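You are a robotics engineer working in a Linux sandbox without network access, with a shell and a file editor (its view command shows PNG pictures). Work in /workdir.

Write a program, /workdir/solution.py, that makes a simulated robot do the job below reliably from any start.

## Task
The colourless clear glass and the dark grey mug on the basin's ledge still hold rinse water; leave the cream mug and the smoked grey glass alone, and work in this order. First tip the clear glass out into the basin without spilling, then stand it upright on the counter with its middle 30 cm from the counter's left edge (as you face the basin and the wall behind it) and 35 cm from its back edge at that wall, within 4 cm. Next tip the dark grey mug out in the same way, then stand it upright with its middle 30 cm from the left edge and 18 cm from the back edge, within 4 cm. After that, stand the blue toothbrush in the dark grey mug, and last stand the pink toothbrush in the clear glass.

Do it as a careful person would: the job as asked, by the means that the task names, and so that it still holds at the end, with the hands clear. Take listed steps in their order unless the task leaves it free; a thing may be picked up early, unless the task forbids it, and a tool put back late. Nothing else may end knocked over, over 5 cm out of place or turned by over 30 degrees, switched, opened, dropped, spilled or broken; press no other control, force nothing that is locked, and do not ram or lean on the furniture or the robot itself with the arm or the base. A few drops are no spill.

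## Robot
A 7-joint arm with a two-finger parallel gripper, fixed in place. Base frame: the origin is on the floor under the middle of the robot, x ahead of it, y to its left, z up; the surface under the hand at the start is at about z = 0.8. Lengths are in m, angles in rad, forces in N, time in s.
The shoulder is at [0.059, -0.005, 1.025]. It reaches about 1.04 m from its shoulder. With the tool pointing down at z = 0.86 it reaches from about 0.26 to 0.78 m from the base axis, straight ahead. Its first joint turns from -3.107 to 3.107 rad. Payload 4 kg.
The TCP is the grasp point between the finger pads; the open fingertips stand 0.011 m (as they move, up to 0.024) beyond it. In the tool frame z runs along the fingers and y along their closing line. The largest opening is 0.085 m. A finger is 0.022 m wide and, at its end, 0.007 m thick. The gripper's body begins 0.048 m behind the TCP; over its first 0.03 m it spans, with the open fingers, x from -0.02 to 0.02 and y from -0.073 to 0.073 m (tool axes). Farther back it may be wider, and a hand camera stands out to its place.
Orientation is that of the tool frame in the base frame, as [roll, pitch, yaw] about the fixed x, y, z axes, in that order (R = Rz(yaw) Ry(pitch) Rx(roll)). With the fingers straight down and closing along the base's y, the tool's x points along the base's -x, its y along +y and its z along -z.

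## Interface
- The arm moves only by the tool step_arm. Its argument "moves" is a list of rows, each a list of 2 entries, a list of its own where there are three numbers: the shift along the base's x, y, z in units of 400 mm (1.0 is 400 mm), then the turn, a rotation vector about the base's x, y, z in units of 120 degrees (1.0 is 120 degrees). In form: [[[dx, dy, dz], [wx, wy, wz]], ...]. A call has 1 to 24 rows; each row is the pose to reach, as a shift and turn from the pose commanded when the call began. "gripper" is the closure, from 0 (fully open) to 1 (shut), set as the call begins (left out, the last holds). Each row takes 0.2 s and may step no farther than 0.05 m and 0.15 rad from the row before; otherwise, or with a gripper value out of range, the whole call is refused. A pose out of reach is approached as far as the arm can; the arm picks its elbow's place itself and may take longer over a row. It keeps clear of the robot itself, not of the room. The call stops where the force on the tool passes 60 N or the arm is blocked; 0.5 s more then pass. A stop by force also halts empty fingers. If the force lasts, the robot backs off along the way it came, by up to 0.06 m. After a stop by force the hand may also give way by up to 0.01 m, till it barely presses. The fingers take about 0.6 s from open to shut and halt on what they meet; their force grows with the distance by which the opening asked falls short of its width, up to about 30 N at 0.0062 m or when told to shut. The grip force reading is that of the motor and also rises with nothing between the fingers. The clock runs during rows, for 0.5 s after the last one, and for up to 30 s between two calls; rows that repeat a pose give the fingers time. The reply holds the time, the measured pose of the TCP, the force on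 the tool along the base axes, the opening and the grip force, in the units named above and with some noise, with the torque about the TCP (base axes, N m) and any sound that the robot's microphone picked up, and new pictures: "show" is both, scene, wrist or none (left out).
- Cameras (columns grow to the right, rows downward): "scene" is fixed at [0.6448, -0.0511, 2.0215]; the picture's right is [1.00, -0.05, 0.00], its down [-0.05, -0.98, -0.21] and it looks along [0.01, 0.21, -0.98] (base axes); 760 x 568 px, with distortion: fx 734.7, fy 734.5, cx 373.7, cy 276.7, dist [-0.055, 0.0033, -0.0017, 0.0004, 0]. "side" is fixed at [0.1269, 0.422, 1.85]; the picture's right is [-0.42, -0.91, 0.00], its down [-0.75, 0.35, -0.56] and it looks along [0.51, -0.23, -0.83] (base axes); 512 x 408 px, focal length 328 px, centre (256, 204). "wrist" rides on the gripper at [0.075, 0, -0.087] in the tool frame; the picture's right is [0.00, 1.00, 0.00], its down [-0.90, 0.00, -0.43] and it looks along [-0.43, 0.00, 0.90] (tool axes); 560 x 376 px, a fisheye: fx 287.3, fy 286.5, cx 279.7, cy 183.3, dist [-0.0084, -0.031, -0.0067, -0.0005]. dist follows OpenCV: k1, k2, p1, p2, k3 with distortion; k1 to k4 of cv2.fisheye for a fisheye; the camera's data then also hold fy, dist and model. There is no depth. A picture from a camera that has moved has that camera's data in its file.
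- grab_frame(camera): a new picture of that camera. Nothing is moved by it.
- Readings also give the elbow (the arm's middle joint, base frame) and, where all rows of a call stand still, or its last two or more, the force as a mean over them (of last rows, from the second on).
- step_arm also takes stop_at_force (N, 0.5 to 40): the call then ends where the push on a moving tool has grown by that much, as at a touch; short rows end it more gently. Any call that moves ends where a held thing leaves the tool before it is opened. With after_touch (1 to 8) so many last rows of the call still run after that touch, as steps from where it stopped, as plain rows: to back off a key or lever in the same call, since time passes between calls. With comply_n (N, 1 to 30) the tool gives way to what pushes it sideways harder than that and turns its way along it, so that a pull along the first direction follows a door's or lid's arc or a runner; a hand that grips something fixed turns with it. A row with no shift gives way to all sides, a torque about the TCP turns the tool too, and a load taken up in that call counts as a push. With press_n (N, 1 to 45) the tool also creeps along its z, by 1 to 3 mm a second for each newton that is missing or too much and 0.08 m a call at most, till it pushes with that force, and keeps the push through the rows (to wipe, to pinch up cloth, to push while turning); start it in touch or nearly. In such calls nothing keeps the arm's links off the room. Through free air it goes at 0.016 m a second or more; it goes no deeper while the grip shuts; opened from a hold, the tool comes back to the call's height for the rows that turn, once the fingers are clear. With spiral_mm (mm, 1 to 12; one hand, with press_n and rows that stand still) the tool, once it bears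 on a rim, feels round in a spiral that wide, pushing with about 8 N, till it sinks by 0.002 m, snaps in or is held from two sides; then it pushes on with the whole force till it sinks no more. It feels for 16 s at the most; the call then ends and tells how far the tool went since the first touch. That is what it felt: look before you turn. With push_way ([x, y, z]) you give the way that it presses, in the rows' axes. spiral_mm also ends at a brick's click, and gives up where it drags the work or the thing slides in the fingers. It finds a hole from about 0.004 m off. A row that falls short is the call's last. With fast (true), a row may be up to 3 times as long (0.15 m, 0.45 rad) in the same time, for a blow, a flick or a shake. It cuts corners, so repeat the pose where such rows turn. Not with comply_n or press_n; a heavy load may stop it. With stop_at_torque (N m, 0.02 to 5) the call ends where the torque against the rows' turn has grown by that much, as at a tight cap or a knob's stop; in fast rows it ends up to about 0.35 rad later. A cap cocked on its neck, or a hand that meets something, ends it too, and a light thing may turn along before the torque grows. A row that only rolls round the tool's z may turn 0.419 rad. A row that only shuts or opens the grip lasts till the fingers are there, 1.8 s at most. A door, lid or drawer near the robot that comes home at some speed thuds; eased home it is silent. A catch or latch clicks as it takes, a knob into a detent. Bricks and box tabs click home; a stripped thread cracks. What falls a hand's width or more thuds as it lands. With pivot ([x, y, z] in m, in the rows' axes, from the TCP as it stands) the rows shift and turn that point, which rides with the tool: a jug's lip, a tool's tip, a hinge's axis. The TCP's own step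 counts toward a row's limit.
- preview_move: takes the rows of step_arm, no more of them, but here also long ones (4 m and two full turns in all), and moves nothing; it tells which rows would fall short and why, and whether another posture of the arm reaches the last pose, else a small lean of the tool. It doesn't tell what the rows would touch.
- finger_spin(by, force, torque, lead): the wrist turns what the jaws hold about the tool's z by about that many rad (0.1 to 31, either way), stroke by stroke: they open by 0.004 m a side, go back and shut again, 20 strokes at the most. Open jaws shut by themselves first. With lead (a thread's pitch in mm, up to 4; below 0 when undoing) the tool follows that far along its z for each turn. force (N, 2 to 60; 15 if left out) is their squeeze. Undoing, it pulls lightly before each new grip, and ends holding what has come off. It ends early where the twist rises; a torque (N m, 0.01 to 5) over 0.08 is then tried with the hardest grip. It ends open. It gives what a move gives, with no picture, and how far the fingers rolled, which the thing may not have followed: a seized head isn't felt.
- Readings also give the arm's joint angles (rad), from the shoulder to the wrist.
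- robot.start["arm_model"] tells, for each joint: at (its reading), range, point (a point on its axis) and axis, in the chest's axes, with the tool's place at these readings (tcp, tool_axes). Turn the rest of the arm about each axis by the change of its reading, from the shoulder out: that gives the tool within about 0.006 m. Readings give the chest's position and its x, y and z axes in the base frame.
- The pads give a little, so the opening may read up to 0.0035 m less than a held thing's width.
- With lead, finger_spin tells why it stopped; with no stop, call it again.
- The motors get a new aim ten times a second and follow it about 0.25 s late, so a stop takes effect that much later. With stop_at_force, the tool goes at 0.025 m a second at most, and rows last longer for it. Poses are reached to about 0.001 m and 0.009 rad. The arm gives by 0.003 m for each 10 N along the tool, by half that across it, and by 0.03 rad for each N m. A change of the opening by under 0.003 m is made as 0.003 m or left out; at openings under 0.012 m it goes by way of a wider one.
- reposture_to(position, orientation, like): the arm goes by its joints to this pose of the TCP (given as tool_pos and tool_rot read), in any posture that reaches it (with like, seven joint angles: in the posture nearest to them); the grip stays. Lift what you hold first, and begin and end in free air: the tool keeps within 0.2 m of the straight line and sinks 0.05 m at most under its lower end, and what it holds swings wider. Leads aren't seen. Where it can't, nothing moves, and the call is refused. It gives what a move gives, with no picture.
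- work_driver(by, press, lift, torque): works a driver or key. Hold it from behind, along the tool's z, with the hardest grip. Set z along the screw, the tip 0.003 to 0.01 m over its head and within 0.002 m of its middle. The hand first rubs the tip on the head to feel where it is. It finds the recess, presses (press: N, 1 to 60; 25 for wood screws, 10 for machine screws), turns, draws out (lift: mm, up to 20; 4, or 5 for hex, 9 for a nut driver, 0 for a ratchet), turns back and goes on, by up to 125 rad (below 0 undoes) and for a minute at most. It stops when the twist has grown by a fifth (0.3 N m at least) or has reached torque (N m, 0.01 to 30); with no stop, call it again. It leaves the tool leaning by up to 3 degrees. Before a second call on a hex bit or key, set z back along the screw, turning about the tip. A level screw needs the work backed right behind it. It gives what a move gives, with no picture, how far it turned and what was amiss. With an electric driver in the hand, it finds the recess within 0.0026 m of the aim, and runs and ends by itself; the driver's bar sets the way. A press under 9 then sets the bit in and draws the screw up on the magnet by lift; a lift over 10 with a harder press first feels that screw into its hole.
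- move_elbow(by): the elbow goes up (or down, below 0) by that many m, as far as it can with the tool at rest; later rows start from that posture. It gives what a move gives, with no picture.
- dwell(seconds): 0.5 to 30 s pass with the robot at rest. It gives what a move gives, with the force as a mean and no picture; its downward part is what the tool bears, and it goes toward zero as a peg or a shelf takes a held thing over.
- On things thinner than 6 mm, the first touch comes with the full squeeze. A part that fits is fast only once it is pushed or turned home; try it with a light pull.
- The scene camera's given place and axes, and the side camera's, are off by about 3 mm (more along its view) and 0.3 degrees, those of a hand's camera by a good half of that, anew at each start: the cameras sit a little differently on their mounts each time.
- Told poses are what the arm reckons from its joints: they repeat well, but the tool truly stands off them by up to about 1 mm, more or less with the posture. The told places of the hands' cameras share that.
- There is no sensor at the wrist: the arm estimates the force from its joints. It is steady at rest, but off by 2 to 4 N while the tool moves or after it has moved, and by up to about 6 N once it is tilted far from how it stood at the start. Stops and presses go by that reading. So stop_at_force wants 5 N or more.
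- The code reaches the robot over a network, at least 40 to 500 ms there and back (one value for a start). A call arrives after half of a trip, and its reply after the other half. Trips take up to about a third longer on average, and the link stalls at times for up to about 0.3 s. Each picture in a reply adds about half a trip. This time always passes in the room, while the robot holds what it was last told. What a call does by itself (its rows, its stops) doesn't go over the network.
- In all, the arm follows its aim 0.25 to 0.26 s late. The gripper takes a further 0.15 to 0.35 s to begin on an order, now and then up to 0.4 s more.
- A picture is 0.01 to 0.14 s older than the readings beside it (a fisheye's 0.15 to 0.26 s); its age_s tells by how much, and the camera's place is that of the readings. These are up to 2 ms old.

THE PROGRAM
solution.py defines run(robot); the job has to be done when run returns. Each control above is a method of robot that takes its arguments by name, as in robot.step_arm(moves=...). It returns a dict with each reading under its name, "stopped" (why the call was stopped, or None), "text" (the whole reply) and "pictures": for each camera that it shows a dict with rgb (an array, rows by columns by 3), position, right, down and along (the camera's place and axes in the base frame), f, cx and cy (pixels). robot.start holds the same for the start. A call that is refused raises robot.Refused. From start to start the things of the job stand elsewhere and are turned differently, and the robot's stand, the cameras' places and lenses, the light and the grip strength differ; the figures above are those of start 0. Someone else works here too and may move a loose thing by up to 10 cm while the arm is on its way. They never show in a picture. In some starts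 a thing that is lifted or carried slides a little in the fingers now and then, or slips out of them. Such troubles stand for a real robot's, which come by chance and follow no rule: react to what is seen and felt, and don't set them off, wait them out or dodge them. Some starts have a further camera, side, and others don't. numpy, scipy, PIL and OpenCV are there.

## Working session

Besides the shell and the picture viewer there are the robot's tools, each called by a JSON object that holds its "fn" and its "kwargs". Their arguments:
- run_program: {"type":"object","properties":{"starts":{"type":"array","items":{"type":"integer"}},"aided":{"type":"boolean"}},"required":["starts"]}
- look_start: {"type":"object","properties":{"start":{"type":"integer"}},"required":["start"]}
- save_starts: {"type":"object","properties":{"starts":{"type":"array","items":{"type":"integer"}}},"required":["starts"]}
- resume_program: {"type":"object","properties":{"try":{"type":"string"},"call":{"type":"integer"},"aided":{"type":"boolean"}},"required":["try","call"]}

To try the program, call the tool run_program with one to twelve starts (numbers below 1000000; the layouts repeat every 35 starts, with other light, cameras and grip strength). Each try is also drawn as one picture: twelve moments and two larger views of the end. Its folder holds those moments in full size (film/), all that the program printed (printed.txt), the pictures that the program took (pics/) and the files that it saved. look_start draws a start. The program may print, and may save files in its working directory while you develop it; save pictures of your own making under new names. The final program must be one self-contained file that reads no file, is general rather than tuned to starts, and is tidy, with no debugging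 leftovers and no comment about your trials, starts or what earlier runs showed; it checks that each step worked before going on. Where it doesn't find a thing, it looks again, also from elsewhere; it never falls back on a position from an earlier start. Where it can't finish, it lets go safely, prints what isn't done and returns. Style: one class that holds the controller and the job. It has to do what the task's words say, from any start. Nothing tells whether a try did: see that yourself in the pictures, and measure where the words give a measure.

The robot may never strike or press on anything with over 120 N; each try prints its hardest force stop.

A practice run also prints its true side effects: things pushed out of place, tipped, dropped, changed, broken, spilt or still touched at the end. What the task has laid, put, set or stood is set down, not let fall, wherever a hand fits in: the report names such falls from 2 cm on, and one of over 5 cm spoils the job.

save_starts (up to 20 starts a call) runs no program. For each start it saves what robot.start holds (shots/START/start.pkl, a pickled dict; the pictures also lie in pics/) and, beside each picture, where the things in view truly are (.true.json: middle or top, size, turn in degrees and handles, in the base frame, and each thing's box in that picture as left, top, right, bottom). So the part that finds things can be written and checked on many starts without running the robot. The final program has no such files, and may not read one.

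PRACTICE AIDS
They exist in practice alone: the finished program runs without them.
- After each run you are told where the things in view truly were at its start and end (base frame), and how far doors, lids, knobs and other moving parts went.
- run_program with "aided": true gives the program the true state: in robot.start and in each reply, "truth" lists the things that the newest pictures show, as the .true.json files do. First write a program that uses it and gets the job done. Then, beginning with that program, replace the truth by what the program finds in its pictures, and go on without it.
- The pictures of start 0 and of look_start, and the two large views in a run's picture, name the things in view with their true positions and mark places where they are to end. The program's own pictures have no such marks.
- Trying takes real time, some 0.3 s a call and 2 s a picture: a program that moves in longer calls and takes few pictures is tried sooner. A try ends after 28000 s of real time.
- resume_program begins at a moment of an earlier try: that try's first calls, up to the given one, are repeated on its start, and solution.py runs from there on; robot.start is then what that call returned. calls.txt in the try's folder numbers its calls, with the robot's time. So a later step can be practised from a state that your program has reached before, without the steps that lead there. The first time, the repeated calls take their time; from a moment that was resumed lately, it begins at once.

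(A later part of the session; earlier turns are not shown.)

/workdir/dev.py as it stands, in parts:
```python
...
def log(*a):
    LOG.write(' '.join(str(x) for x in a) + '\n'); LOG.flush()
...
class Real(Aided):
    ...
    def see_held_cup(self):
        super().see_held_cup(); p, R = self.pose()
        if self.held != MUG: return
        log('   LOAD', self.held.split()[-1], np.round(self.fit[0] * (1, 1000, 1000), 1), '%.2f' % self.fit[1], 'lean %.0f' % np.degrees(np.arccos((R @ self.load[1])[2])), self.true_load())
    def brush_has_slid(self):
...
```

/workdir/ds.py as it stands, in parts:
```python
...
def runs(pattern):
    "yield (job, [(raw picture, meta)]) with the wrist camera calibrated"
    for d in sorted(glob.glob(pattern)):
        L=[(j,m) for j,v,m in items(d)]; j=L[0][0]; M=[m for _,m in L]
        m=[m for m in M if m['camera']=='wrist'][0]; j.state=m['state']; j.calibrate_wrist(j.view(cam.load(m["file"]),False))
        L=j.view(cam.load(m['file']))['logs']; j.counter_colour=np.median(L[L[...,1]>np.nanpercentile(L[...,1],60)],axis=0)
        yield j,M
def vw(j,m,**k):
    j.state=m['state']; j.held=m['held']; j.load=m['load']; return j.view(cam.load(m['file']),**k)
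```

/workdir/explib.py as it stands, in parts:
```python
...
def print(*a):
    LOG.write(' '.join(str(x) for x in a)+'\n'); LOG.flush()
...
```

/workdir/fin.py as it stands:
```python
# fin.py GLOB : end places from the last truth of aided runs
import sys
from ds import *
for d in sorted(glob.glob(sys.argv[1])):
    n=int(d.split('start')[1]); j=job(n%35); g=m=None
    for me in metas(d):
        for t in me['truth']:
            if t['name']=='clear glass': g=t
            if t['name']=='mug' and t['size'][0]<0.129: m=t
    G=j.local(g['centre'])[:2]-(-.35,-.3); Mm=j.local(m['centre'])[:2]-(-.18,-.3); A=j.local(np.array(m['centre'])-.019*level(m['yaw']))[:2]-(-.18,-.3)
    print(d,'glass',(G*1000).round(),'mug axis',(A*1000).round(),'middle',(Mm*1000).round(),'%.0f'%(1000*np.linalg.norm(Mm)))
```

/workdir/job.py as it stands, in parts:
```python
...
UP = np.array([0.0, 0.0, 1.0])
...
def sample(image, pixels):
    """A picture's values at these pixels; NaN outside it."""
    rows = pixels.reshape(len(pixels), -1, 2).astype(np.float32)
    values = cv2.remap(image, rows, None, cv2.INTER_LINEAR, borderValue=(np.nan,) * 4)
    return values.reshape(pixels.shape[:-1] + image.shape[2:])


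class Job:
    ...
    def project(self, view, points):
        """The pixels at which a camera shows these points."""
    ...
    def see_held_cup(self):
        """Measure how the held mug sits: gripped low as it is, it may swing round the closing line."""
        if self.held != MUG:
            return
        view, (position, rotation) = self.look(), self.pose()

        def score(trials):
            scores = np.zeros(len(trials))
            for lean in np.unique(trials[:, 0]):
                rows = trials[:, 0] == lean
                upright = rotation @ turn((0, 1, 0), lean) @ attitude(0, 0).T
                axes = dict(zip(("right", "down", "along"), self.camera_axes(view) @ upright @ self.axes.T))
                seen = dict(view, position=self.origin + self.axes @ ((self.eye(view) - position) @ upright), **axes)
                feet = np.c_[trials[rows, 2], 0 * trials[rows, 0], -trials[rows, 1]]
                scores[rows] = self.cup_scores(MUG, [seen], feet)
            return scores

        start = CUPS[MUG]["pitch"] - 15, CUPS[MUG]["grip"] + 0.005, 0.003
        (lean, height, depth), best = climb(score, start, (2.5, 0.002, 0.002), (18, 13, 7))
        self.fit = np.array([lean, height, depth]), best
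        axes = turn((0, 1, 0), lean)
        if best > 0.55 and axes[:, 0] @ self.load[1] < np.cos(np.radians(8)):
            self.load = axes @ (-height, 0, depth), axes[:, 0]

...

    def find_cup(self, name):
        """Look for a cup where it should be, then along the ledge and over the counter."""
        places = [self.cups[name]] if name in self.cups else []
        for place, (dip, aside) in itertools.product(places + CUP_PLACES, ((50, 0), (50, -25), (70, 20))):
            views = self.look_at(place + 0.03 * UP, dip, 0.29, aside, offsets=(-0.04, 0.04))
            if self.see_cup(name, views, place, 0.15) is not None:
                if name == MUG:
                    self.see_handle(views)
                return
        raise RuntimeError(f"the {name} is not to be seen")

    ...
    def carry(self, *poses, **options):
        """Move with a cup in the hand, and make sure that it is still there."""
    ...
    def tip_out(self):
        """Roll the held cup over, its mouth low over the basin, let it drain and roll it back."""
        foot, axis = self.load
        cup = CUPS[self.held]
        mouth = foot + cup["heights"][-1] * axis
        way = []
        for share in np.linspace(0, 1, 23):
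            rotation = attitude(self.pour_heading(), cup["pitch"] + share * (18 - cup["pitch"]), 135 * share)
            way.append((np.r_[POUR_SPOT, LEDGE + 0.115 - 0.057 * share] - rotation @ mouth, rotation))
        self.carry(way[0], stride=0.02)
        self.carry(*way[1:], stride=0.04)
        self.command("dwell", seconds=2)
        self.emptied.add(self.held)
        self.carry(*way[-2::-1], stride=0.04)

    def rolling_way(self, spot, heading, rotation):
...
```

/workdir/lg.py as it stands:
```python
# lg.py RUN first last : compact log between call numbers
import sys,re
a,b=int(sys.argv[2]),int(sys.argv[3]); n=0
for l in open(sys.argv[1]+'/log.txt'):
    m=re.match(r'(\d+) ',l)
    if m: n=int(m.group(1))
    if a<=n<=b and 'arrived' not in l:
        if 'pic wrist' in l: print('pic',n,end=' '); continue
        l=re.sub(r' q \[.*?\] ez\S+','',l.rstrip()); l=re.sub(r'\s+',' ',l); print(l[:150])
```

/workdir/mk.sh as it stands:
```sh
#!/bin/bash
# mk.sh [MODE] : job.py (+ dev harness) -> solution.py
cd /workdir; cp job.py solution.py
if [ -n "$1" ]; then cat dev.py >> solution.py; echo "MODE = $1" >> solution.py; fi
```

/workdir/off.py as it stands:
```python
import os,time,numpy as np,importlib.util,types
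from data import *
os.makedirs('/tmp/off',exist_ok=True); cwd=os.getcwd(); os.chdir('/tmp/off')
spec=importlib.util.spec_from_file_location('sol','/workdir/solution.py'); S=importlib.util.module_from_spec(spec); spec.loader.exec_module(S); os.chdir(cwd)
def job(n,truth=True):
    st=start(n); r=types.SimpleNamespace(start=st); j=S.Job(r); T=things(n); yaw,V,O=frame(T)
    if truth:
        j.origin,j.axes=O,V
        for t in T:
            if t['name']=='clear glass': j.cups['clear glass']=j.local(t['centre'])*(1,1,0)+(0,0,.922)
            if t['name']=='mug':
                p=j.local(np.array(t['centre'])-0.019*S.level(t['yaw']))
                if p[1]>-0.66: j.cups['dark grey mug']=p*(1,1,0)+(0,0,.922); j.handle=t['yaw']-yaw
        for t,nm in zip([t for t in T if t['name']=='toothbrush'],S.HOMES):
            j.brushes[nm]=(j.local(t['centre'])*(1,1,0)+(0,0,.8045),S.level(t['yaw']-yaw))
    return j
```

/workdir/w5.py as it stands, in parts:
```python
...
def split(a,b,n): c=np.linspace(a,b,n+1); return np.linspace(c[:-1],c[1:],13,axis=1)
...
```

```bash
cd /workdir && cp job.py job_ctx6.py
cat > an.sh <<'EOF'
#!/bin/bash
# anomalies in logs
for d in "$@"; do echo "== $d"; grep -E "REFUSED|SLID|SWING|stopped|TROUBLE|out of reach|CUP.*NONE|CUP.*err ([5-9]|[0-9][0-9])|fits 0\.4[0-9]@[0-9] |LOAD.*tilt (1[0-9]|[2-9][0-9])" $d/log.txt | grep -v "touch_down" | sed -E 's/ F \[[^]]*\]//; s/ q \[[^]]*\] ez[0-9.]*//; s/ +/ /g' | cut -c1-140; done
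EOF
chmod +x an.sh; ./an.sh runs/020_*
```

```text
== runs/020_start106
 SWING True 6 take_cup [-0.168 -0.412 1.061] [51 82 91]
 SWING True 6 take_cup [-0.171 -0.498 1.045] [51 78 99]
 SWING False 6 stand_cup [-0.182 -0.292 1. ] [ 3 12 28 89]
 SWING True 5 put_brush_in [-0.577 -0.295 0.88 ] [ 16 33 97 145 118 111 131 123 70]
193 put_brush_in t379 [-0.57 -0.361 0.881] w0.0 ['stopped: the held thing left the tool; the commanded pose is now the measured one']
 SWING False 1 put_brush_in [-0.577 -0.304 0.88 ] [52 52 52 52 52 52 52 52 52]
== runs/020_start108
 SWING True 6 take_cup [-0.17 -0.497 1.045] [51 75 99]
 SWING False 6 stand_cup [-0.183 -0.298 1. ] [ 3 12 26 89]
 SWING True 4 put_brush_in [-0.577 -0.302 0.88 ] [ 14 37 92 131 144 149 151 97 77]
== runs/020_start39
 SWING True 6 take_cup [-0.169 -0.411 1.061] [50 81 91]
 SWING True 6 take_cup [-0.17 -0.497 1.045] [51 78 98]
 SWING False 6 stand_cup [-0.182 -0.292 1. ] [ 3 12 28 89]
127 put_brush_in/shift/glide t236 [-0.579 -0.417 0.881] w0.0 ['stopped in row 6: the held thing left the tool; the commanded pose is now the
== runs/020_start50
 SWING False 21 put_brush_in [-0.577 -0.3 0.88 ] [40 20 52 53 53 53 53 44 40]
== runs/020_start56
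 SWING True 6 take_cup [-0.168 -0.497 1.045] [51 76 99]
 SWING False 6 stand_cup [-0.183 -0.286 1. ] [ 3 12 30 89]
== runs/020_start80
== runs/020_start86
 SWING False 6 stand_cup [-0.183 -0.289 1. ] [ 3 12 30 88]
== runs/020_start87
 SWING True 6 take_cup [-0.171 -0.498 1.045] [50 78 99]
 SWING False 6 stand_cup [-0.182 -0.298 1. ] [ 3 12 26 89]
 SWING True 5 look_at [-0.346 -0.401 0.97 ] [ 70 60 27 59 73 86 99 96 155]
 SWING False 21 put_brush_in [-0.577 -0.302 0.88 ] [ 6 -32 -51 12 50 50 51 51]
 SWING True 4 <genexpr> [-0.607 -0.4 0.86 ] [ 28 60 83 95 56 67 102 77 46]
```

```bash
cd /workdir && python3 - <<'EOF'
s=open('job.py').read()
def rep(a,b):
    global s
    assert s.count(a)==1,(s.count(a),a); s=s.replace(a,b)
rep('''        self.fit = np.array([lean, height, depth]), best
''','')
rep('''        self.carry(*way[-2::-1], stride=0.04)
''','''        self.carry(*way[-2::-1], (way[0][0] + 0.03 * UP, way[0][1]), stride=0.04)
''')
open('job.py','w').write(s)
d=open('dev.py').read()
d=d.replace("np.round(self.fit[0] * (1, 1000, 1000), 1), '%.2f' % self.fit[1], ","")
open('dev.py','w').write(d)
EOF
awk 'length>115{print FILENAME":"FNR": "length}' job.py; python3 - <<'EOF'
import ast,re,collections
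src=open('/workdir/job.py').read(); t=ast.parse(src)
names=collections.Counter(re.findall(r'[A-Za-z_][A-Za-z_0-9]*',src))
for n in ast.walk(t):
    if isinstance(n,ast.FunctionDef):
        if names[n.name]<2: print('unused def',n.name)
        st={x.id for x in ast.walk(n) if isinstance(x,ast.Name) and isinstance(x.ctx,ast.Store)}|{a.arg for a in n.args.args}
        ld={x.id for x in ast.walk(n) if isinstance(x,ast.Name) and isinstance(x.ctx,ast.Load)}
        if st-ld-{'_'}: print(n.name,'unused',st-ld-{'_'})
for n in t.body:
    if isinstance(n,ast.Assign):
        for x in ast.walk(n.targets[0]):
            if isinstance(x,ast.Name) and names[x.id]<2: print('unused const',x.id)
EOF
```

```text
job.py:590: 117
job.py:600: 116
job.py:670: 117
job.py:752: 118
job.py:835: 120
unused def run
unused def __init__
```

```bash
cd /workdir && ./mk.sh && cmp job.py solution.py && python3 -c "
import ast; ast.parse(open('solution.py').read())
import random; random.seed(2024); s=random.sample(range(1000,999999),36); print(s[:12],[x%35 for x in s[:12]]); print(s[12:24],[x%35 for x in s[12:24]]); print(s[24:])"
```

```text
[493925, 191532, 764640, 607446, 319506, 210926, 931399, 759660, 431009, 794999, 752424, 796476] [5, 12, 30, 21, 26, 16, 14, 20, 19, 9, 29, 16]
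[279104, 560080, 258075, 668049, 853053, 771957, 523506, 372376, 437073, 553944, 764110, 646557] [14, 10, 20, 4, 33, 32, 11, 11, 28, 34, 25, 2]
[229722, 325564, 571249, 739260, 347280, 545578, 79299, 767886, 812989, 910223, 217407, 723702]
```

{"fn": "run_program", "kwargs": {"starts": [493925,191532,764640,607446,319506,210926,931399,759660,431009,794999,752424,796476]}}

```text
start 493925: the program ran to its end; ended at 470 s after 224 calls; force stops 0; side effects: none; picture: runs/021_start493925/film.png
truly, at the start (base frame, m): clear glass middle [0.948, 0.107, 0.965], turned 86.0 degrees; basin middle [0.781, -0.1, 0.861], turned -90.0 degrees; left counter top top [0.73, 0.31, 0.8], turned -90.0 degrees; mug middle [0.947, -0.037, 0.966], turned -40.0 degrees; toothbrush middle [0.448, 0.023, 0.808], turned 75.0 degrees; toothbrush middle [0.361, 0.317, 0.808], turned 131.0 degrees; towel middle [0.322, -0.4, 0.81], its own corners [[0.232, -0.212, 0.808], [0.192, -0.573, 0.809], [0.432, -0.581, 0.805], [0.431, -0.216, 0.804]], 46% lying open
truly, at the end (base frame, m): clear glass middle [0.648, 0.264, 0.843], turned 99.0 degrees; basin middle [0.781, -0.1, 0.861], turned -90.0 degrees; left counter top top [0.73, 0.31, 0.8], turned -90.0 degrees; mug middle [0.829, 0.272, 0.844], turned -39.0 degrees; toothbrush middle [0.84, 0.292, 0.882], turned 19.0 degrees; toothbrush middle [0.673, 0.274, 0.889], turned 23.0 degrees; hairbrush middle [0.526, 0.513, 0.82], turned -42.0 degrees; top left vanity drawer middle [0.4, 0.36, 0.678], slid to 0.0 (shut 0.0, open 0.465)
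truly, parts that move: tap lever turns from 0 (shut) to 24 (open) degrees: -0 at the start, -0 to -0 on the way, -0 at the end; pop-up plug slides from 0 (shut) to 11 (open) mm: -0 at the start, -0 to -0 on the way, -0 at the end; top left vanity drawer slides from 0 (shut) to 465 (open) mm: 0 at the start, 0 to 0 on the way, 0 at the end; tap heat collar turns from -45 (shut) to 45 (open) degrees: -33 at the start, -33 to -33 on the way, -33 at the end; second left vanity drawer slides from 0 (shut) to 465 (open) mm: 0 at the start, 0 to 0 on the way, 0 at the end; third left vanity drawer slides from 0 (shut) to 465 (open) mm: 0 at the start, 0 to 0 on the way, 0 at the end
The job is done.

start 191532: the program ran to its end; ended at 416 s after 246 calls; force stops 0; side effects: none; picture: runs/021_start191532/film.png
truly, at the start (base frame, m): clear glass middle [0.937, 0.113, 0.965], turned -90.0 degrees; basin middle [0.781, -0.05, 0.861], turned -90.0 degrees; left counter top top [0.73, 0.36, 0.8], turned -90.0 degrees; mug middle [0.947, 0.013, 0.966], turned -40.0 degrees; toothbrush middle [0.482, 0.195, 0.808], turned -37.0 degrees; toothbrush middle [0.361, 0.31, 0.808], turned 101.0 degrees
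truly, at the end (base frame, m): clear glass middle [0.641, 0.309, 0.843], turned -29.0 degrees; basin middle [0.781, -0.05, 0.861], turned -90.0 degrees; left counter top top [0.73, 0.36, 0.8], turned -90.0 degrees; mug middle [0.836, 0.323, 0.844], turned -28.0 degrees; toothbrush middle [0.846, 0.34, 0.882], turned 26.0 degrees; toothbrush middle [0.665, 0.322, 0.889], turned 29.0 degrees; hairbrush middle [0.526, 0.563, 0.82], turned -42.0 degrees
truly, parts that move: tap lever turns from 0 (shut) to 24 (open) degrees: -0 at the start, -0 to -0 on the way, -0 at the end; pop-up plug slides from 0 (shut) to 11 (open) mm: -0 at the start, -0 to -0 on the way, -0 at the end; tap heat collar turns from -45 (shut) to 45 (open) degrees: -33 at the start, -33 to -33 on the way, -33 at the end
The job is done.

start 764640: the program ran to its end; ended at 458 s after 224 calls; force stops 0; side effects: none; picture: runs/021_start764640/film.png
truly, at the start (base frame, m): clear glass middle [0.943, 0.103, 0.965], turned -160.0 degrees; basin middle [0.781, -0.1, 0.861], turned -90.0 degrees; left counter top top [0.73, 0.31, 0.8], turned -90.0 degrees; mug middle [0.947, -0.037, 0.966], turned -40.0 degrees; toothbrush middle [0.458, 0.071, 0.808], turned -162.0 degrees; toothbrush middle [0.392, 0.339, 0.808], turned 150.0 degrees
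truly, at the end (base frame, m): clear glass middle [0.648, 0.268, 0.843], turned -139.0 degrees; basin middle [0.781, -0.1, 0.861], turned -90.0 degrees; left counter top top [0.73, 0.31, 0.8], turned -90.0 degrees; mug middle [0.839, 0.267, 0.844], turned -36.0 degrees; toothbrush middle [0.849, 0.286, 0.882], turned 18.0 degrees; toothbrush middle [0.672, 0.278, 0.889], turned 24.0 degrees; hairbrush middle [0.526, 0.513, 0.82], turned -42.0 degrees
truly, parts that move: tap lever turns from 0 (shut) to 24 (open) degrees: -0 at the start, -0 to -0 on the way, -0 at the end; pop-up plug slides from 0 (shut) to 11 (open) mm: -0 at the start, -0 to -0 on the way, -0 at the end; tap heat collar turns from -45 (shut) to 45 (open) degrees: -33 at the start, -33 to -33 on the way, -33 at the end
The job is done.

start 607446: the program ran to its end; ended at 354 s after 218 calls; force stops 0; side effects: none; picture: runs/021_start607446/film.png
truly, at the start (base frame, m): clear glass middle [0.955, 0.156, 0.965], turned 83.0 degrees; basin middle [0.781, -0.05, 0.861], turned -90.0 degrees; left counter top top [0.73, 0.36, 0.8], turned -90.0 degrees; mug middle [0.947, 0.013, 0.966], turned -40.0 degrees; toothbrush middle [0.488, 0.23, 0.808], turned 16.0 degrees; toothbrush middle [0.393, 0.346, 0.808], turned 180.0 degrees
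truly, at the end (base frame, m): clear glass middle [0.63, 0.32, 0.843], turned 104.0 degrees; basin middle [0.781, -0.05, 0.861], turned -90.0 degrees; left counter top top [0.73, 0.36, 0.8], turned -90.0 degrees; mug middle [0.84, 0.312, 0.844], turned -25.0 degrees; toothbrush middle [0.848, 0.332, 0.882], turned 22.0 degrees; toothbrush middle [0.654, 0.332, 0.889], turned 28.0 degrees; hairbrush middle [0.526, 0.563, 0.82], turned -42.0 degrees
truly, parts that move: tap lever turns from 0 (shut) to 24 (open) degrees: -0 at the start, -0 to -0 on the way, -0 at the end; pop-up plug slides from 0 (shut) to 11 (open) mm: -0 at the start, -0 to -0 on the way, -0 at the end; tap heat collar turns from -45 (shut) to 45 (open) degrees: -33 at the start, -33 to -33 on the way, -33 at the end
The job is done.

start 319506: the program ran to its end; ended at 351 s after 218 calls; force stops 0; side effects: none; picture: runs/021_start319506/film.png
truly, at the start (base frame, m): clear glass middle [0.937, 0.063, 0.965], turned -90.0 degrees; basin middle [0.781, -0.1, 0.861], turned -90.0 degrees; left counter top top [0.73, 0.31, 0.8], turned -90.0 degrees; mug middle [0.947, -0.037, 0.966], turned -40.0 degrees; toothbrush middle [0.489, 0.164, 0.808], turned 56.0 degrees; toothbrush middle [0.411, 0.352, 0.808], turned 20.0 degrees
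truly, at the end (base frame, m): clear glass middle [0.644, 0.271, 0.843], turned -45.0 degrees; basin middle [0.781, -0.1, 0.861], turned -90.0 degrees; left counter top top [0.73, 0.31, 0.8], turned -90.0 degrees; mug middle [0.837, 0.26, 0.844], turned -37.0 degrees; toothbrush middle [0.848, 0.279, 0.882], turned 19.0 degrees; toothbrush middle [0.667, 0.284, 0.889], turned 28.0 degrees; hairbrush middle [0.526, 0.513, 0.82], turned -42.0 degrees
truly, parts that move: tap lever turns from 0 (shut) to 24 (open) degrees: -0 at the start, -0 to -0 on the way, -0 at the end; pop-up plug slides from 0 (shut) to 11 (open) mm: -0 at the start, -0 to -0 on the way, -0 at the end; tap heat collar turns from -45 (shut) to 45 (open) degrees: -33 at the start, -33 to -33 on the way, -33 at the end
The job is done.

start 210926: the program ran to its end; ended at 378 s after 228 calls; force stops 0; side effects: none; picture: runs/021_start210926/film.png
truly, at the start (base frame, m): clear glass middle [0.207, -0.956, 0.965], turned 82.0 degrees; basin middle [0.0, -0.781, 0.861], turned 180.0 degrees; left counter top top [0.41, -0.73, 0.8], turned 180.0 degrees; mug middle [0.055, -0.926, 0.966], turned 175.0 degrees; toothbrush middle [0.174, -0.49, 0.808], turned 149.0 degrees; toothbrush middle [0.445, -0.404, 0.808], turned 116.0 degrees
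truly, at the end (base frame, m): clear glass middle [0.359, -0.632, 0.843], turned 101.0 degrees; basin middle [0.0, -0.781, 0.861], turned 180.0 degrees; left counter top top [0.41, -0.73, 0.8], turned 180.0 degrees; mug middle [0.362, -0.824, 0.844], turned -173.0 degrees; toothbrush middle [0.386, -0.847, 0.882], turned -70.0 degrees; toothbrush middle [0.369, -0.657, 0.889], turned -63.0 degrees; hairbrush middle [0.613, -0.526, 0.82], turned -132.0 degrees
truly, parts that move: tap lever turns from 0 (shut) to 24 (open) degrees: -0 at the start, -0 to -0 on the way, -0 at the end; pop-up plug slides from 0 (shut) to 11 (open) mm: -0 at the start, -0 to -0 on the way, -0 at the end; tap heat collar turns from -45 (shut) to 45 (open) degrees: -33 at the start, -33 to -33 on the way, -33 at the end
The job is done.

start 931399: the program ran to its end; ended at 462 s after 290 calls; force stops 0; side effects: none; picture: runs/021_start931399/film.png
truly, at the start (base frame, m): clear glass middle [0.944, 0.208, 0.965], turned -128.0 degrees; basin middle [0.781, 0.0, 0.861], turned -90.0 degrees; left counter top top [0.73, 0.41, 0.8], turned -90.0 degrees; mug middle [0.947, 0.063, 0.966], turned -40.0 degrees; toothbrush middle [0.503, 0.295, 0.808], turned -147.0 degrees; toothbrush middle [0.375, 0.341, 0.808], turned 95.0 degrees
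truly, at the end (base frame, m): clear glass middle [0.63, 0.371, 0.843], turned -125.0 degrees; basin middle [0.781, 0.0, 0.861], turned -90.0 degrees; left counter top top [0.73, 0.41, 0.8], turned -90.0 degrees; mug middle [0.836, 0.365, 0.844], turned -26.0 degrees; toothbrush middle [0.844, 0.384, 0.882], turned 27.0 degrees; toothbrush middle [0.653, 0.385, 0.889], turned 32.0 degrees; hairbrush middle [0.526, 0.613, 0.82], turned -42.0 degrees
truly, parts that move: tap lever turns from 0 (shut) to 24 (open) degrees: -0 at the start, -0 to -0 on the way, -0 at the end; pop-up plug slides from 0 (shut) to 11 (open) mm: -0 at the start, -0 to -0 on the way, -0 at the end; tap heat collar turns from -45 (shut) to 45 (open) degrees: -33 at the start, -33 to -33 on the way, -33 at the end
The job is done.

start 759660: the program ran to its end; ended at 389 s after 222 calls; force stops 0; side effects: none; picture: runs/021_start759660/film.png
truly, at the start (base frame, m): clear glass middle [0.937, 0.063, 0.965], turned -90.0 degrees; basin middle [0.781, -0.1, 0.861], turned -90.0 degrees; left counter top top [0.73, 0.31, 0.8], turned -90.0 degrees; mug middle [0.947, -0.037, 0.966], turned -40.0 degrees; toothbrush middle [0.456, 0.058, 0.808], turned -65.0 degrees; toothbrush middle [0.4, 0.312, 0.808], turned 7.0 degrees
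truly, at the end (base frame, m): clear glass middle [0.649, 0.266, 0.843], turned -26.0 degrees; basin middle [0.781, -0.1, 0.861], turned -90.0 degrees; left counter top top [0.73, 0.31, 0.8], turned -90.0 degrees; mug middle [0.838, 0.267, 0.844], turned -34.0 degrees; toothbrush middle [0.849, 0.284, 0.882], turned 21.0 degrees; toothbrush middle [0.673, 0.277, 0.889], turned 27.0 degrees; hairbrush middle [0.526, 0.513, 0.82], turned -42.0 degrees; top left vanity drawer middle [0.4, 0.36, 0.678], slid to 0.0 (shut 0.0, open 0.465)
truly, parts that move: tap lever turns from 0 (shut) to 24 (open) degrees: -0 at the start, -0 to -0 on the way, -0 at the end; top left vanity drawer slides from 0 (shut) to 465 (open) mm: 0 at the start, 0 to 0 on the way, 0 at the end; tap heat collar turns from -45 (shut) to 45 (open) degrees: -33 at the start, -33 to -33 on the way, -33 at the end; pop-up plug slides from 0 (shut) to 11 (open) mm: -0 at the start, -0 to -0 on the way, -0 at the end
The job is done.

start 431009: the program ran to its end; ended at 363 s after 216 calls; force stops 0; side effects: none; picture: runs/021_start431009/film.png
truly, at the start (base frame, m): clear glass middle [0.937, 0.063, 0.965], turned -90.0 degrees; basin middle [0.781, -0.1, 0.861], turned -90.0 degrees; left counter top top [0.73, 0.31, 0.8], turned -90.0 degrees; mug middle [0.947, -0.037, 0.966], turned -40.0 degrees; toothbrush middle [0.425, 0.148, 0.808], turned -95.0 degrees; toothbrush middle [0.42, 0.28, 0.808], turned 0.0 degrees
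truly, at the end (base frame, m): clear glass middle [0.641, 0.268, 0.843], turned -21.0 degrees; basin middle [0.781, -0.1, 0.861], turned -90.0 degrees; left counter top top [0.73, 0.31, 0.8], turned -90.0 degrees; mug middle [0.833, 0.258, 0.844], turned -37.0 degrees; toothbrush middle [0.845, 0.275, 0.882], turned 16.0 degrees; toothbrush middle [0.665, 0.281, 0.889], turned 23.0 degrees; hairbrush middle [0.526, 0.513, 0.82], turned -42.0 degrees
truly, parts that move: tap lever turns from 0 (shut) to 24 (open) degrees: -0 at the start, -0 to -0 on the way, -0 at the end; pop-up plug slides from 0 (shut) to 11 (open) mm: -0 at the start, -0 to -0 on the way, -0 at the end; tap heat collar turns from -45 (shut) to 45 (open) degrees: -33 at the start, -33 to -33 on the way, -33 at the end
The job is done.

start 794999: the program ran to its end; ended at 337 s after 219 calls; force stops 0; side effects: none; picture: runs/021_start794999/film.png
truly, at the start (base frame, m): clear glass middle [0.937, 0.113, 0.965], turned -90.0 degrees; basin middle [0.781, -0.05, 0.861], turned -90.0 degrees; left counter top top [0.73, 0.36, 0.8], turned -90.0 degrees; mug middle [0.947, 0.013, 0.966], turned -40.0 degrees; toothbrush middle [0.446, 0.216, 0.808], turned 77.0 degrees; toothbrush middle [0.396, 0.401, 0.808], turned 9.0 degrees
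truly, at the end (base frame, m): clear glass middle [0.632, 0.323, 0.843], turned -20.0 degrees; basin middle [0.781, -0.05, 0.861], turned -90.0 degrees; left counter top top [0.73, 0.36, 0.8], turned -90.0 degrees; mug middle [0.839, 0.313, 0.844], turned -28.0 degrees; toothbrush middle [0.849, 0.33, 0.882], turned 24.0 degrees; toothbrush middle [0.655, 0.336, 0.889], turned 32.0 degrees; hairbrush middle [0.526, 0.563, 0.82], turned -42.0 degrees; top left vanity drawer middle [0.4, 0.41, 0.678], slid to 0.0 (shut 0.0, open 0.465)
truly, parts that move: tap lever turns from 0 (shut) to 24 (open) degrees: -0 at the start, -0 to -0 on the way, -0 at the end; pop-up plug slides from 0 (shut) to 11 (open) mm: -0 at the start, -0 to -0 on the way, -0 at the end; top left vanity drawer slides from 0 (shut) to 465 (open) mm: 0 at the start, 0 to 0 on the way, 0 at the end; tap heat collar turns from -45 (shut) to 45 (open) degrees: -33 at the start, -33 to -33 on the way, -33 at the end; second left vanity drawer slides from 0 (shut) to 465 (open) mm: 0 at the start, 0 to 0 on the way, 0 at the end
The job is done.

start 752424: the program ran to its end; ended at 376 s after 217 calls; force stops 0; side effects: none; picture: runs/021_start752424/film.png
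truly, at the start (base frame, m): clear glass middle [0.937, 0.063, 0.965], turned -90.0 degrees; basin middle [0.781, -0.1, 0.861], turned -90.0 degrees; left counter top top [0.73, 0.31, 0.8], turned -90.0 degrees; mug middle [0.947, -0.037, 0.966], turned -40.0 degrees; toothbrush middle [0.475, 0.126, 0.808], turned -110.0 degrees; toothbrush middle [0.42, 0.28, 0.808], turned 0.0 degrees
truly, at the end (base frame, m): clear glass middle [0.647, 0.266, 0.843], turned -25.0 degrees; basin middle [0.781, -0.1, 0.861], turned -90.0 degrees; left counter top top [0.73, 0.31, 0.8], turned -90.0 degrees; mug middle [0.838, 0.268, 0.844], turned -34.0 degrees; toothbrush middle [0.849, 0.284, 0.882], turned 22.0 degrees; toothbrush middle [0.672, 0.278, 0.889], turned 23.0 degrees; hairbrush middle [0.526, 0.513, 0.82], turned -42.0 degrees
truly, parts that move: tap lever turns from 0 (shut) to 24 (open) degrees: -0 at the start, -0 to -0 on the way, -0 at the end; pop-up plug slides from 0 (shut) to 11 (open) mm: -0 at the start, -0 to -0 on the way, -0 at the end; tap heat collar turns from -45 (shut) to 45 (open) degrees: -33 at the start, -33 to -33 on the way, -33 at the end
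The job is done.

start 796476: the program ran to its end; ended at 378 s after 228 calls; force stops 0; side effects: none; picture: runs/021_start796476/film.png
truly, at the start (base frame, m): clear glass middle [0.207, -0.956, 0.965], turned 82.0 degrees; basin middle [0.0, -0.781, 0.861], turned 180.0 degrees; left counter top top [0.41, -0.73, 0.8], turned 180.0 degrees; mug middle [0.055, -0.926, 0.966], turned 175.0 degrees; toothbrush middle [0.174, -0.49, 0.808], turned 149.0 degrees; toothbrush middle [0.445, -0.404, 0.808], turned 116.0 degrees
truly, at the end (base frame, m): clear glass middle [0.362, -0.633, 0.843], turned 101.0 degrees; basin middle [0.0, -0.781, 0.861], turned 180.0 degrees; left counter top top [0.41, -0.73, 0.8], turned 180.0 degrees; mug middle [0.363, -0.827, 0.844], turned -170.0 degrees; toothbrush middle [0.391, -0.848, 0.882], turned -67.0 degrees; toothbrush middle [0.376, -0.656, 0.889], turned -66.0 degrees; hairbrush middle [0.613, -0.526, 0.82], turned -132.0 degrees; top left vanity drawer middle [0.46, -0.4, 0.678], slid to 0.0 (shut 0.0, open 0.465)
truly, parts that move: pop-up plug slides from 0 (shut) to 11 (open) mm: -0 at the start, -0 to -0 on the way, -0 at the end; tap lever turns from 0 (shut) to 24 (open) degrees: -0 at the start, -0 to -0 on the way, -0 at the end; top left vanity drawer slides from 0 (shut) to 465 (open) mm: 0 at the start, 0 to 0 on the way, 0 at the end; tap heat collar turns from -45 (shut) to 45 (open) degrees: -33 at the start, -33 to -33 on the way, -33 at the end; second left vanity drawer slides from 0 (shut) to 465 (open) mm: 0 at the start, 0 to 0 on the way, 0 at the end
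The job is done.
```

```bash
cd /workdir; cp job.py job_run021.py; cat > endv.py <<'EOF'
import sys,glob,cv2,numpy as np
ims=[]
for d in sorted(glob.glob(sys.argv[1])):
    F=sorted(glob.glob(d+'/pics/*wrist.png')); pair=[]
    for f,box in ((F[-6],(210,20,410,240)),(F[-4],(210,20,410,240))):
        im=cv2.imread(f).astype(np.float32); im=im[box[1]:box[3],box[0]:box[2]]; im=255*np.clip(im/np.percentile(im,98,axis=(0,1)),0,1)**.7
        pair.append(im.astype(np.uint8))
    im=np.hstack(pair); cv2.putText(im,d.split('start')[1],(3,16),0,.55,(0,0,255),2); ims.append(im)
while len(ims)%4: ims.append(ims[0]*0)
cv2.imwrite('v/a.png',np.vstack([np.hstack(ims[i:i+4]) for i in range(0,len(ims),4)]))
EOF
python3 endv.py 'runs/021_*'
```

```text
(no output)
```

View /workdir/v/a.png

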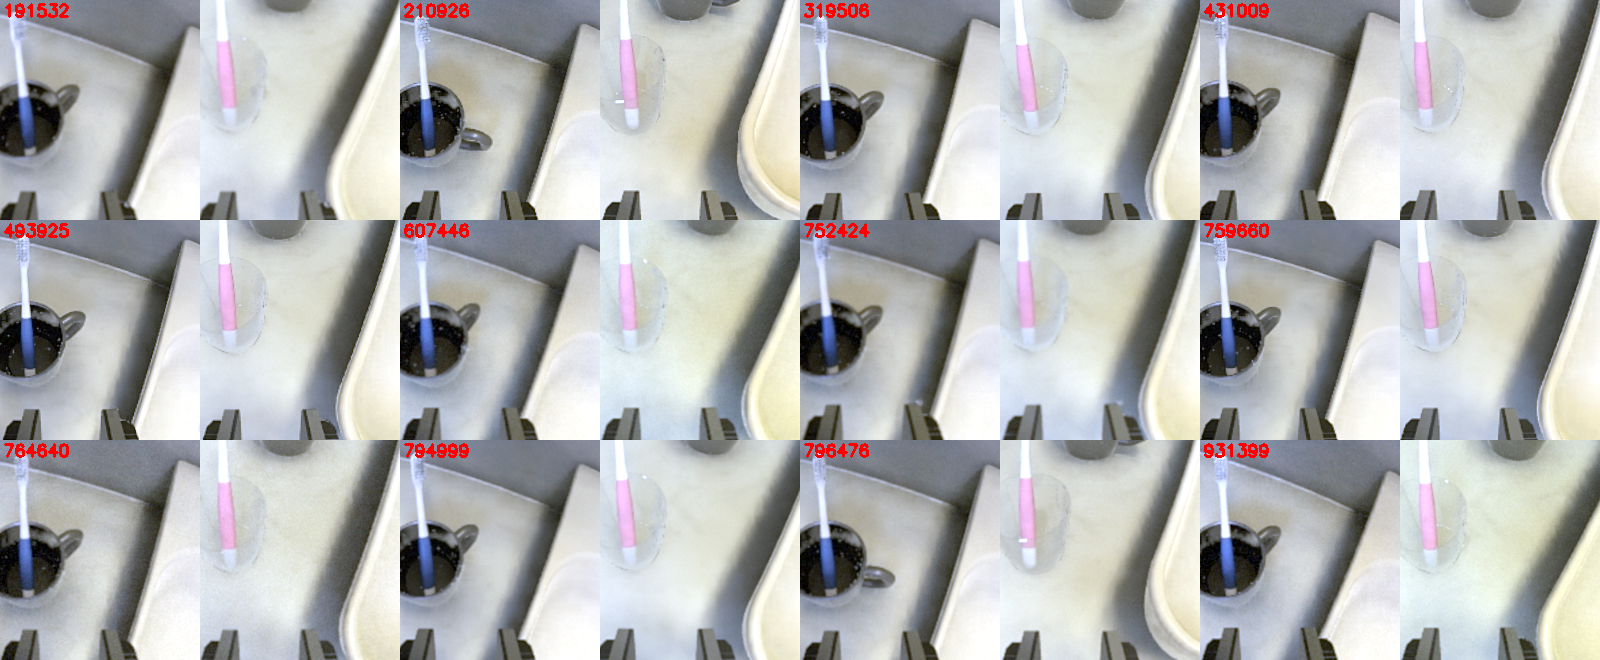

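```bash
cd /workdir && cat > w44.py <<'EOF'
from ds import *
ims=[]
for d in ('runs/020_start80','runs/020_start56'):
    j,M=next(runs(d)); row=[]
    def crop(m,foot):
        v=vw(j,m,mask_hand=False); c=j.project(v,foot+.04*UP).round().astype(int); im=v['rgb'][...,::-1].astype(np.float32)
        im=cv2.getRectSubPix(im,(130,130),(float(c[0]),float(c[1]))); im=255*np.clip(im/np.percentile(im,99,axis=(0,1)),0,1)**.6
        im=cv2.resize(im.astype(np.uint8),(300,300),interpolation=cv2.INTER_CUBIC); cv2.putText(im,'%d z%.2f'%(m['n'],foot[2]),(3,16),0,.55,(0,0,255),2); return im
    for name in (S.GLASS,S.MUG):
        L=[m for m in M if 'find_cup' in m['who'] and name in m['cup']]
        near=lambda m:(vw(j,m),np.linalg.norm(j.project(vw(j,m),m['cup'][name])-(280,200))<90)[1]
        row.append(crop(*[(m,m['cup'][name]) for m in L if m['cup'][name][2]>.9 and near(m)][-1]))
        row.append(crop(*[(m,m['cup'][name]) for m in L if m['cup'][name][2]<.9 and near(m)][0]))
    m=[m for m in M if 'put_brush_in' in m['who']][-1]; row.append(crop(m,m['cup'][S.MUG]))
    ims.append(np.hstack(row))
cv2.imwrite('v/a.png',np.vstack(ims))
EOF
python3 w44.py
```

```text
Traceback (most recent call last):
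  File "/workdir/w44.py", line 12, in <module>
    row.append(crop(*[(m,m['cup'][name]) for m in L if m['cup'][name][2]>.9 and near(m)][-1]))
                     ~~~~~~~~~~~~~~~~~~~~~~~~~~~~~~~~~~~~~~~~~~~~~~~~~~~~~~~~~~~~~~~~~~~^^^^
IndexError: list index out of range
```

View /workdir/v/a.png

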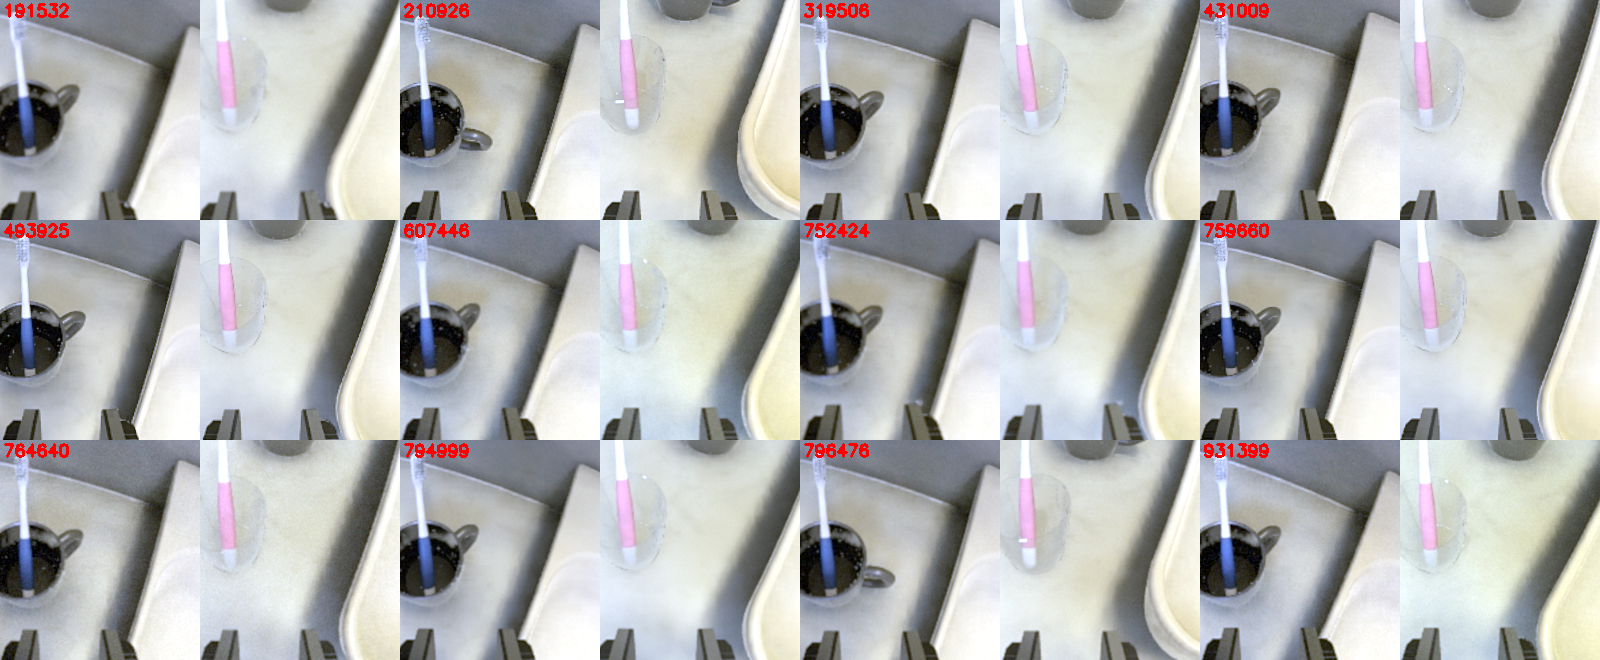

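```bash
cd /workdir && cmp solution.py job.py && cmp solution.py job_run021.py && wc solution.py && ls runs | tail -15 && cat w44.py && ls runs/021_start931399 && ls runs/021_start931399/pics | head -100
```

```text
 1206  7571 64533 solution.py
020_start80
020_start86
020_start87
021_start191532
021_start210926
021_start319506
021_start431009
021_start493925
021_start607446
021_start752424
021_start759660
021_start764640
021_start794999
021_start796476
021_start931399
from ds import *
ims=[]
for d in ('runs/020_start80','runs/020_start56'):
    j,M=next(runs(d)); row=[]
    def crop(m,foot):
        v=vw(j,m,mask_hand=False); c=j.project(v,foot+.04*UP).round().astype(int); im=v['rgb'][...,::-1].astype(np.float32)
        im=cv2.getRectSubPix(im,(130,130),(float(c[0]),float(c[1]))); im=255*np.clip(im/np.percentile(im,99,axis=(0,1)),0,1)**.6
        im=cv2.resize(im.astype(np.uint8),(300,300),interpolation=cv2.INTER_CUBIC); cv2.putText(im,'%d z%.2f'%(m['n'],foot[2]),(3,16),0,.55,(0,0,255),2); return im
    for name in (S.GLASS,S.MUG):
        L=[m for m in M if 'find_cup' in m['who'] and name in m['cup']]
        near=lambda m:(vw(j,m),np.linalg.norm(j.project(vw(j,m),m['cup'][name])-(280,200))<90)[1]
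        row.append(crop(*[(m,m['cup'][name]) for m in L if m['cup'][name][2]>.9 and near(m)][-1]))
        row.append(crop(*[(m,m['cup'][name]) for m in L if m['cup'][name][2]<.9 and near(m)][0]))
    m=[m for m in M if 'put_brush_in' in m['who']][-1]; row.append(crop(m,m['cup'][S.MUG]))
    ims.append(np.hstack(row))
cv2.imwrite('v/a.png',np.vstack(ims))
calls.txt
film
film.png
pics
printed.txt
solution.py
000_scene.json
000_scene.png
000_side.json
000_side.png
000_wrist.json
000_wrist.png
003_scene.json
003_scene.png
009_wrist.json
009_wrist.png
012_wrist.json
012_wrist.png
015_wrist.json
015_wrist.png
019_wrist.json
019_wrist.png
022_wrist.json
022_wrist.png
026_wrist.json
026_wrist.png
031_wrist.json
031_wrist.png
034_wrist.json
034_wrist.png
038_wrist.json
038_wrist.png
041_wrist.json
041_wrist.png
050_wrist.json
050_wrist.png
054_wrist.json
054_wrist.png
084_wrist.json
084_wrist.png
088_wrist.json
088_wrist.png
092_wrist.json
092_wrist.png
096_wrist.json
096_wrist.png
104_wrist.json
104_wrist.png
108_wrist.json
108_wrist.png
122_wrist.json
122_wrist.png
129_wrist.json
129_wrist.png
137_wrist.json
137_wrist.png
141_wrist.json
141_wrist.png
145_wrist.json
145_wrist.png
148_wrist.json
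148_wrist.png
155_wrist.json
155_wrist.png
180_wrist.json
180_wrist.png
183_wrist.json
183_wrist.png
188_wrist.json
188_wrist.png
191_wrist.json
191_wrist.png
196_wrist.json
196_wrist.png
205_wrist.json
205_wrist.png
207_wrist.json
207_wrist.png
210_wrist.json
210_wrist.png
212_wrist.json
212_wrist.png
217_wrist.json
217_wrist.png
223_wrist.json
223_wrist.png
226_wrist.json
226_wrist.png
231_wrist.json
231_wrist.png
234_wrist.json
234_wrist.png
239_wrist.json
239_wrist.png
249_wrist.json
249_wrist.png
259_wrist.json
259_wrist.png
262_wrist.json
262_wrist.png
265_wrist.json
265_wrist.png
268_wrist.json
268_wrist.png
275_wrist.json
275_wrist.png
```

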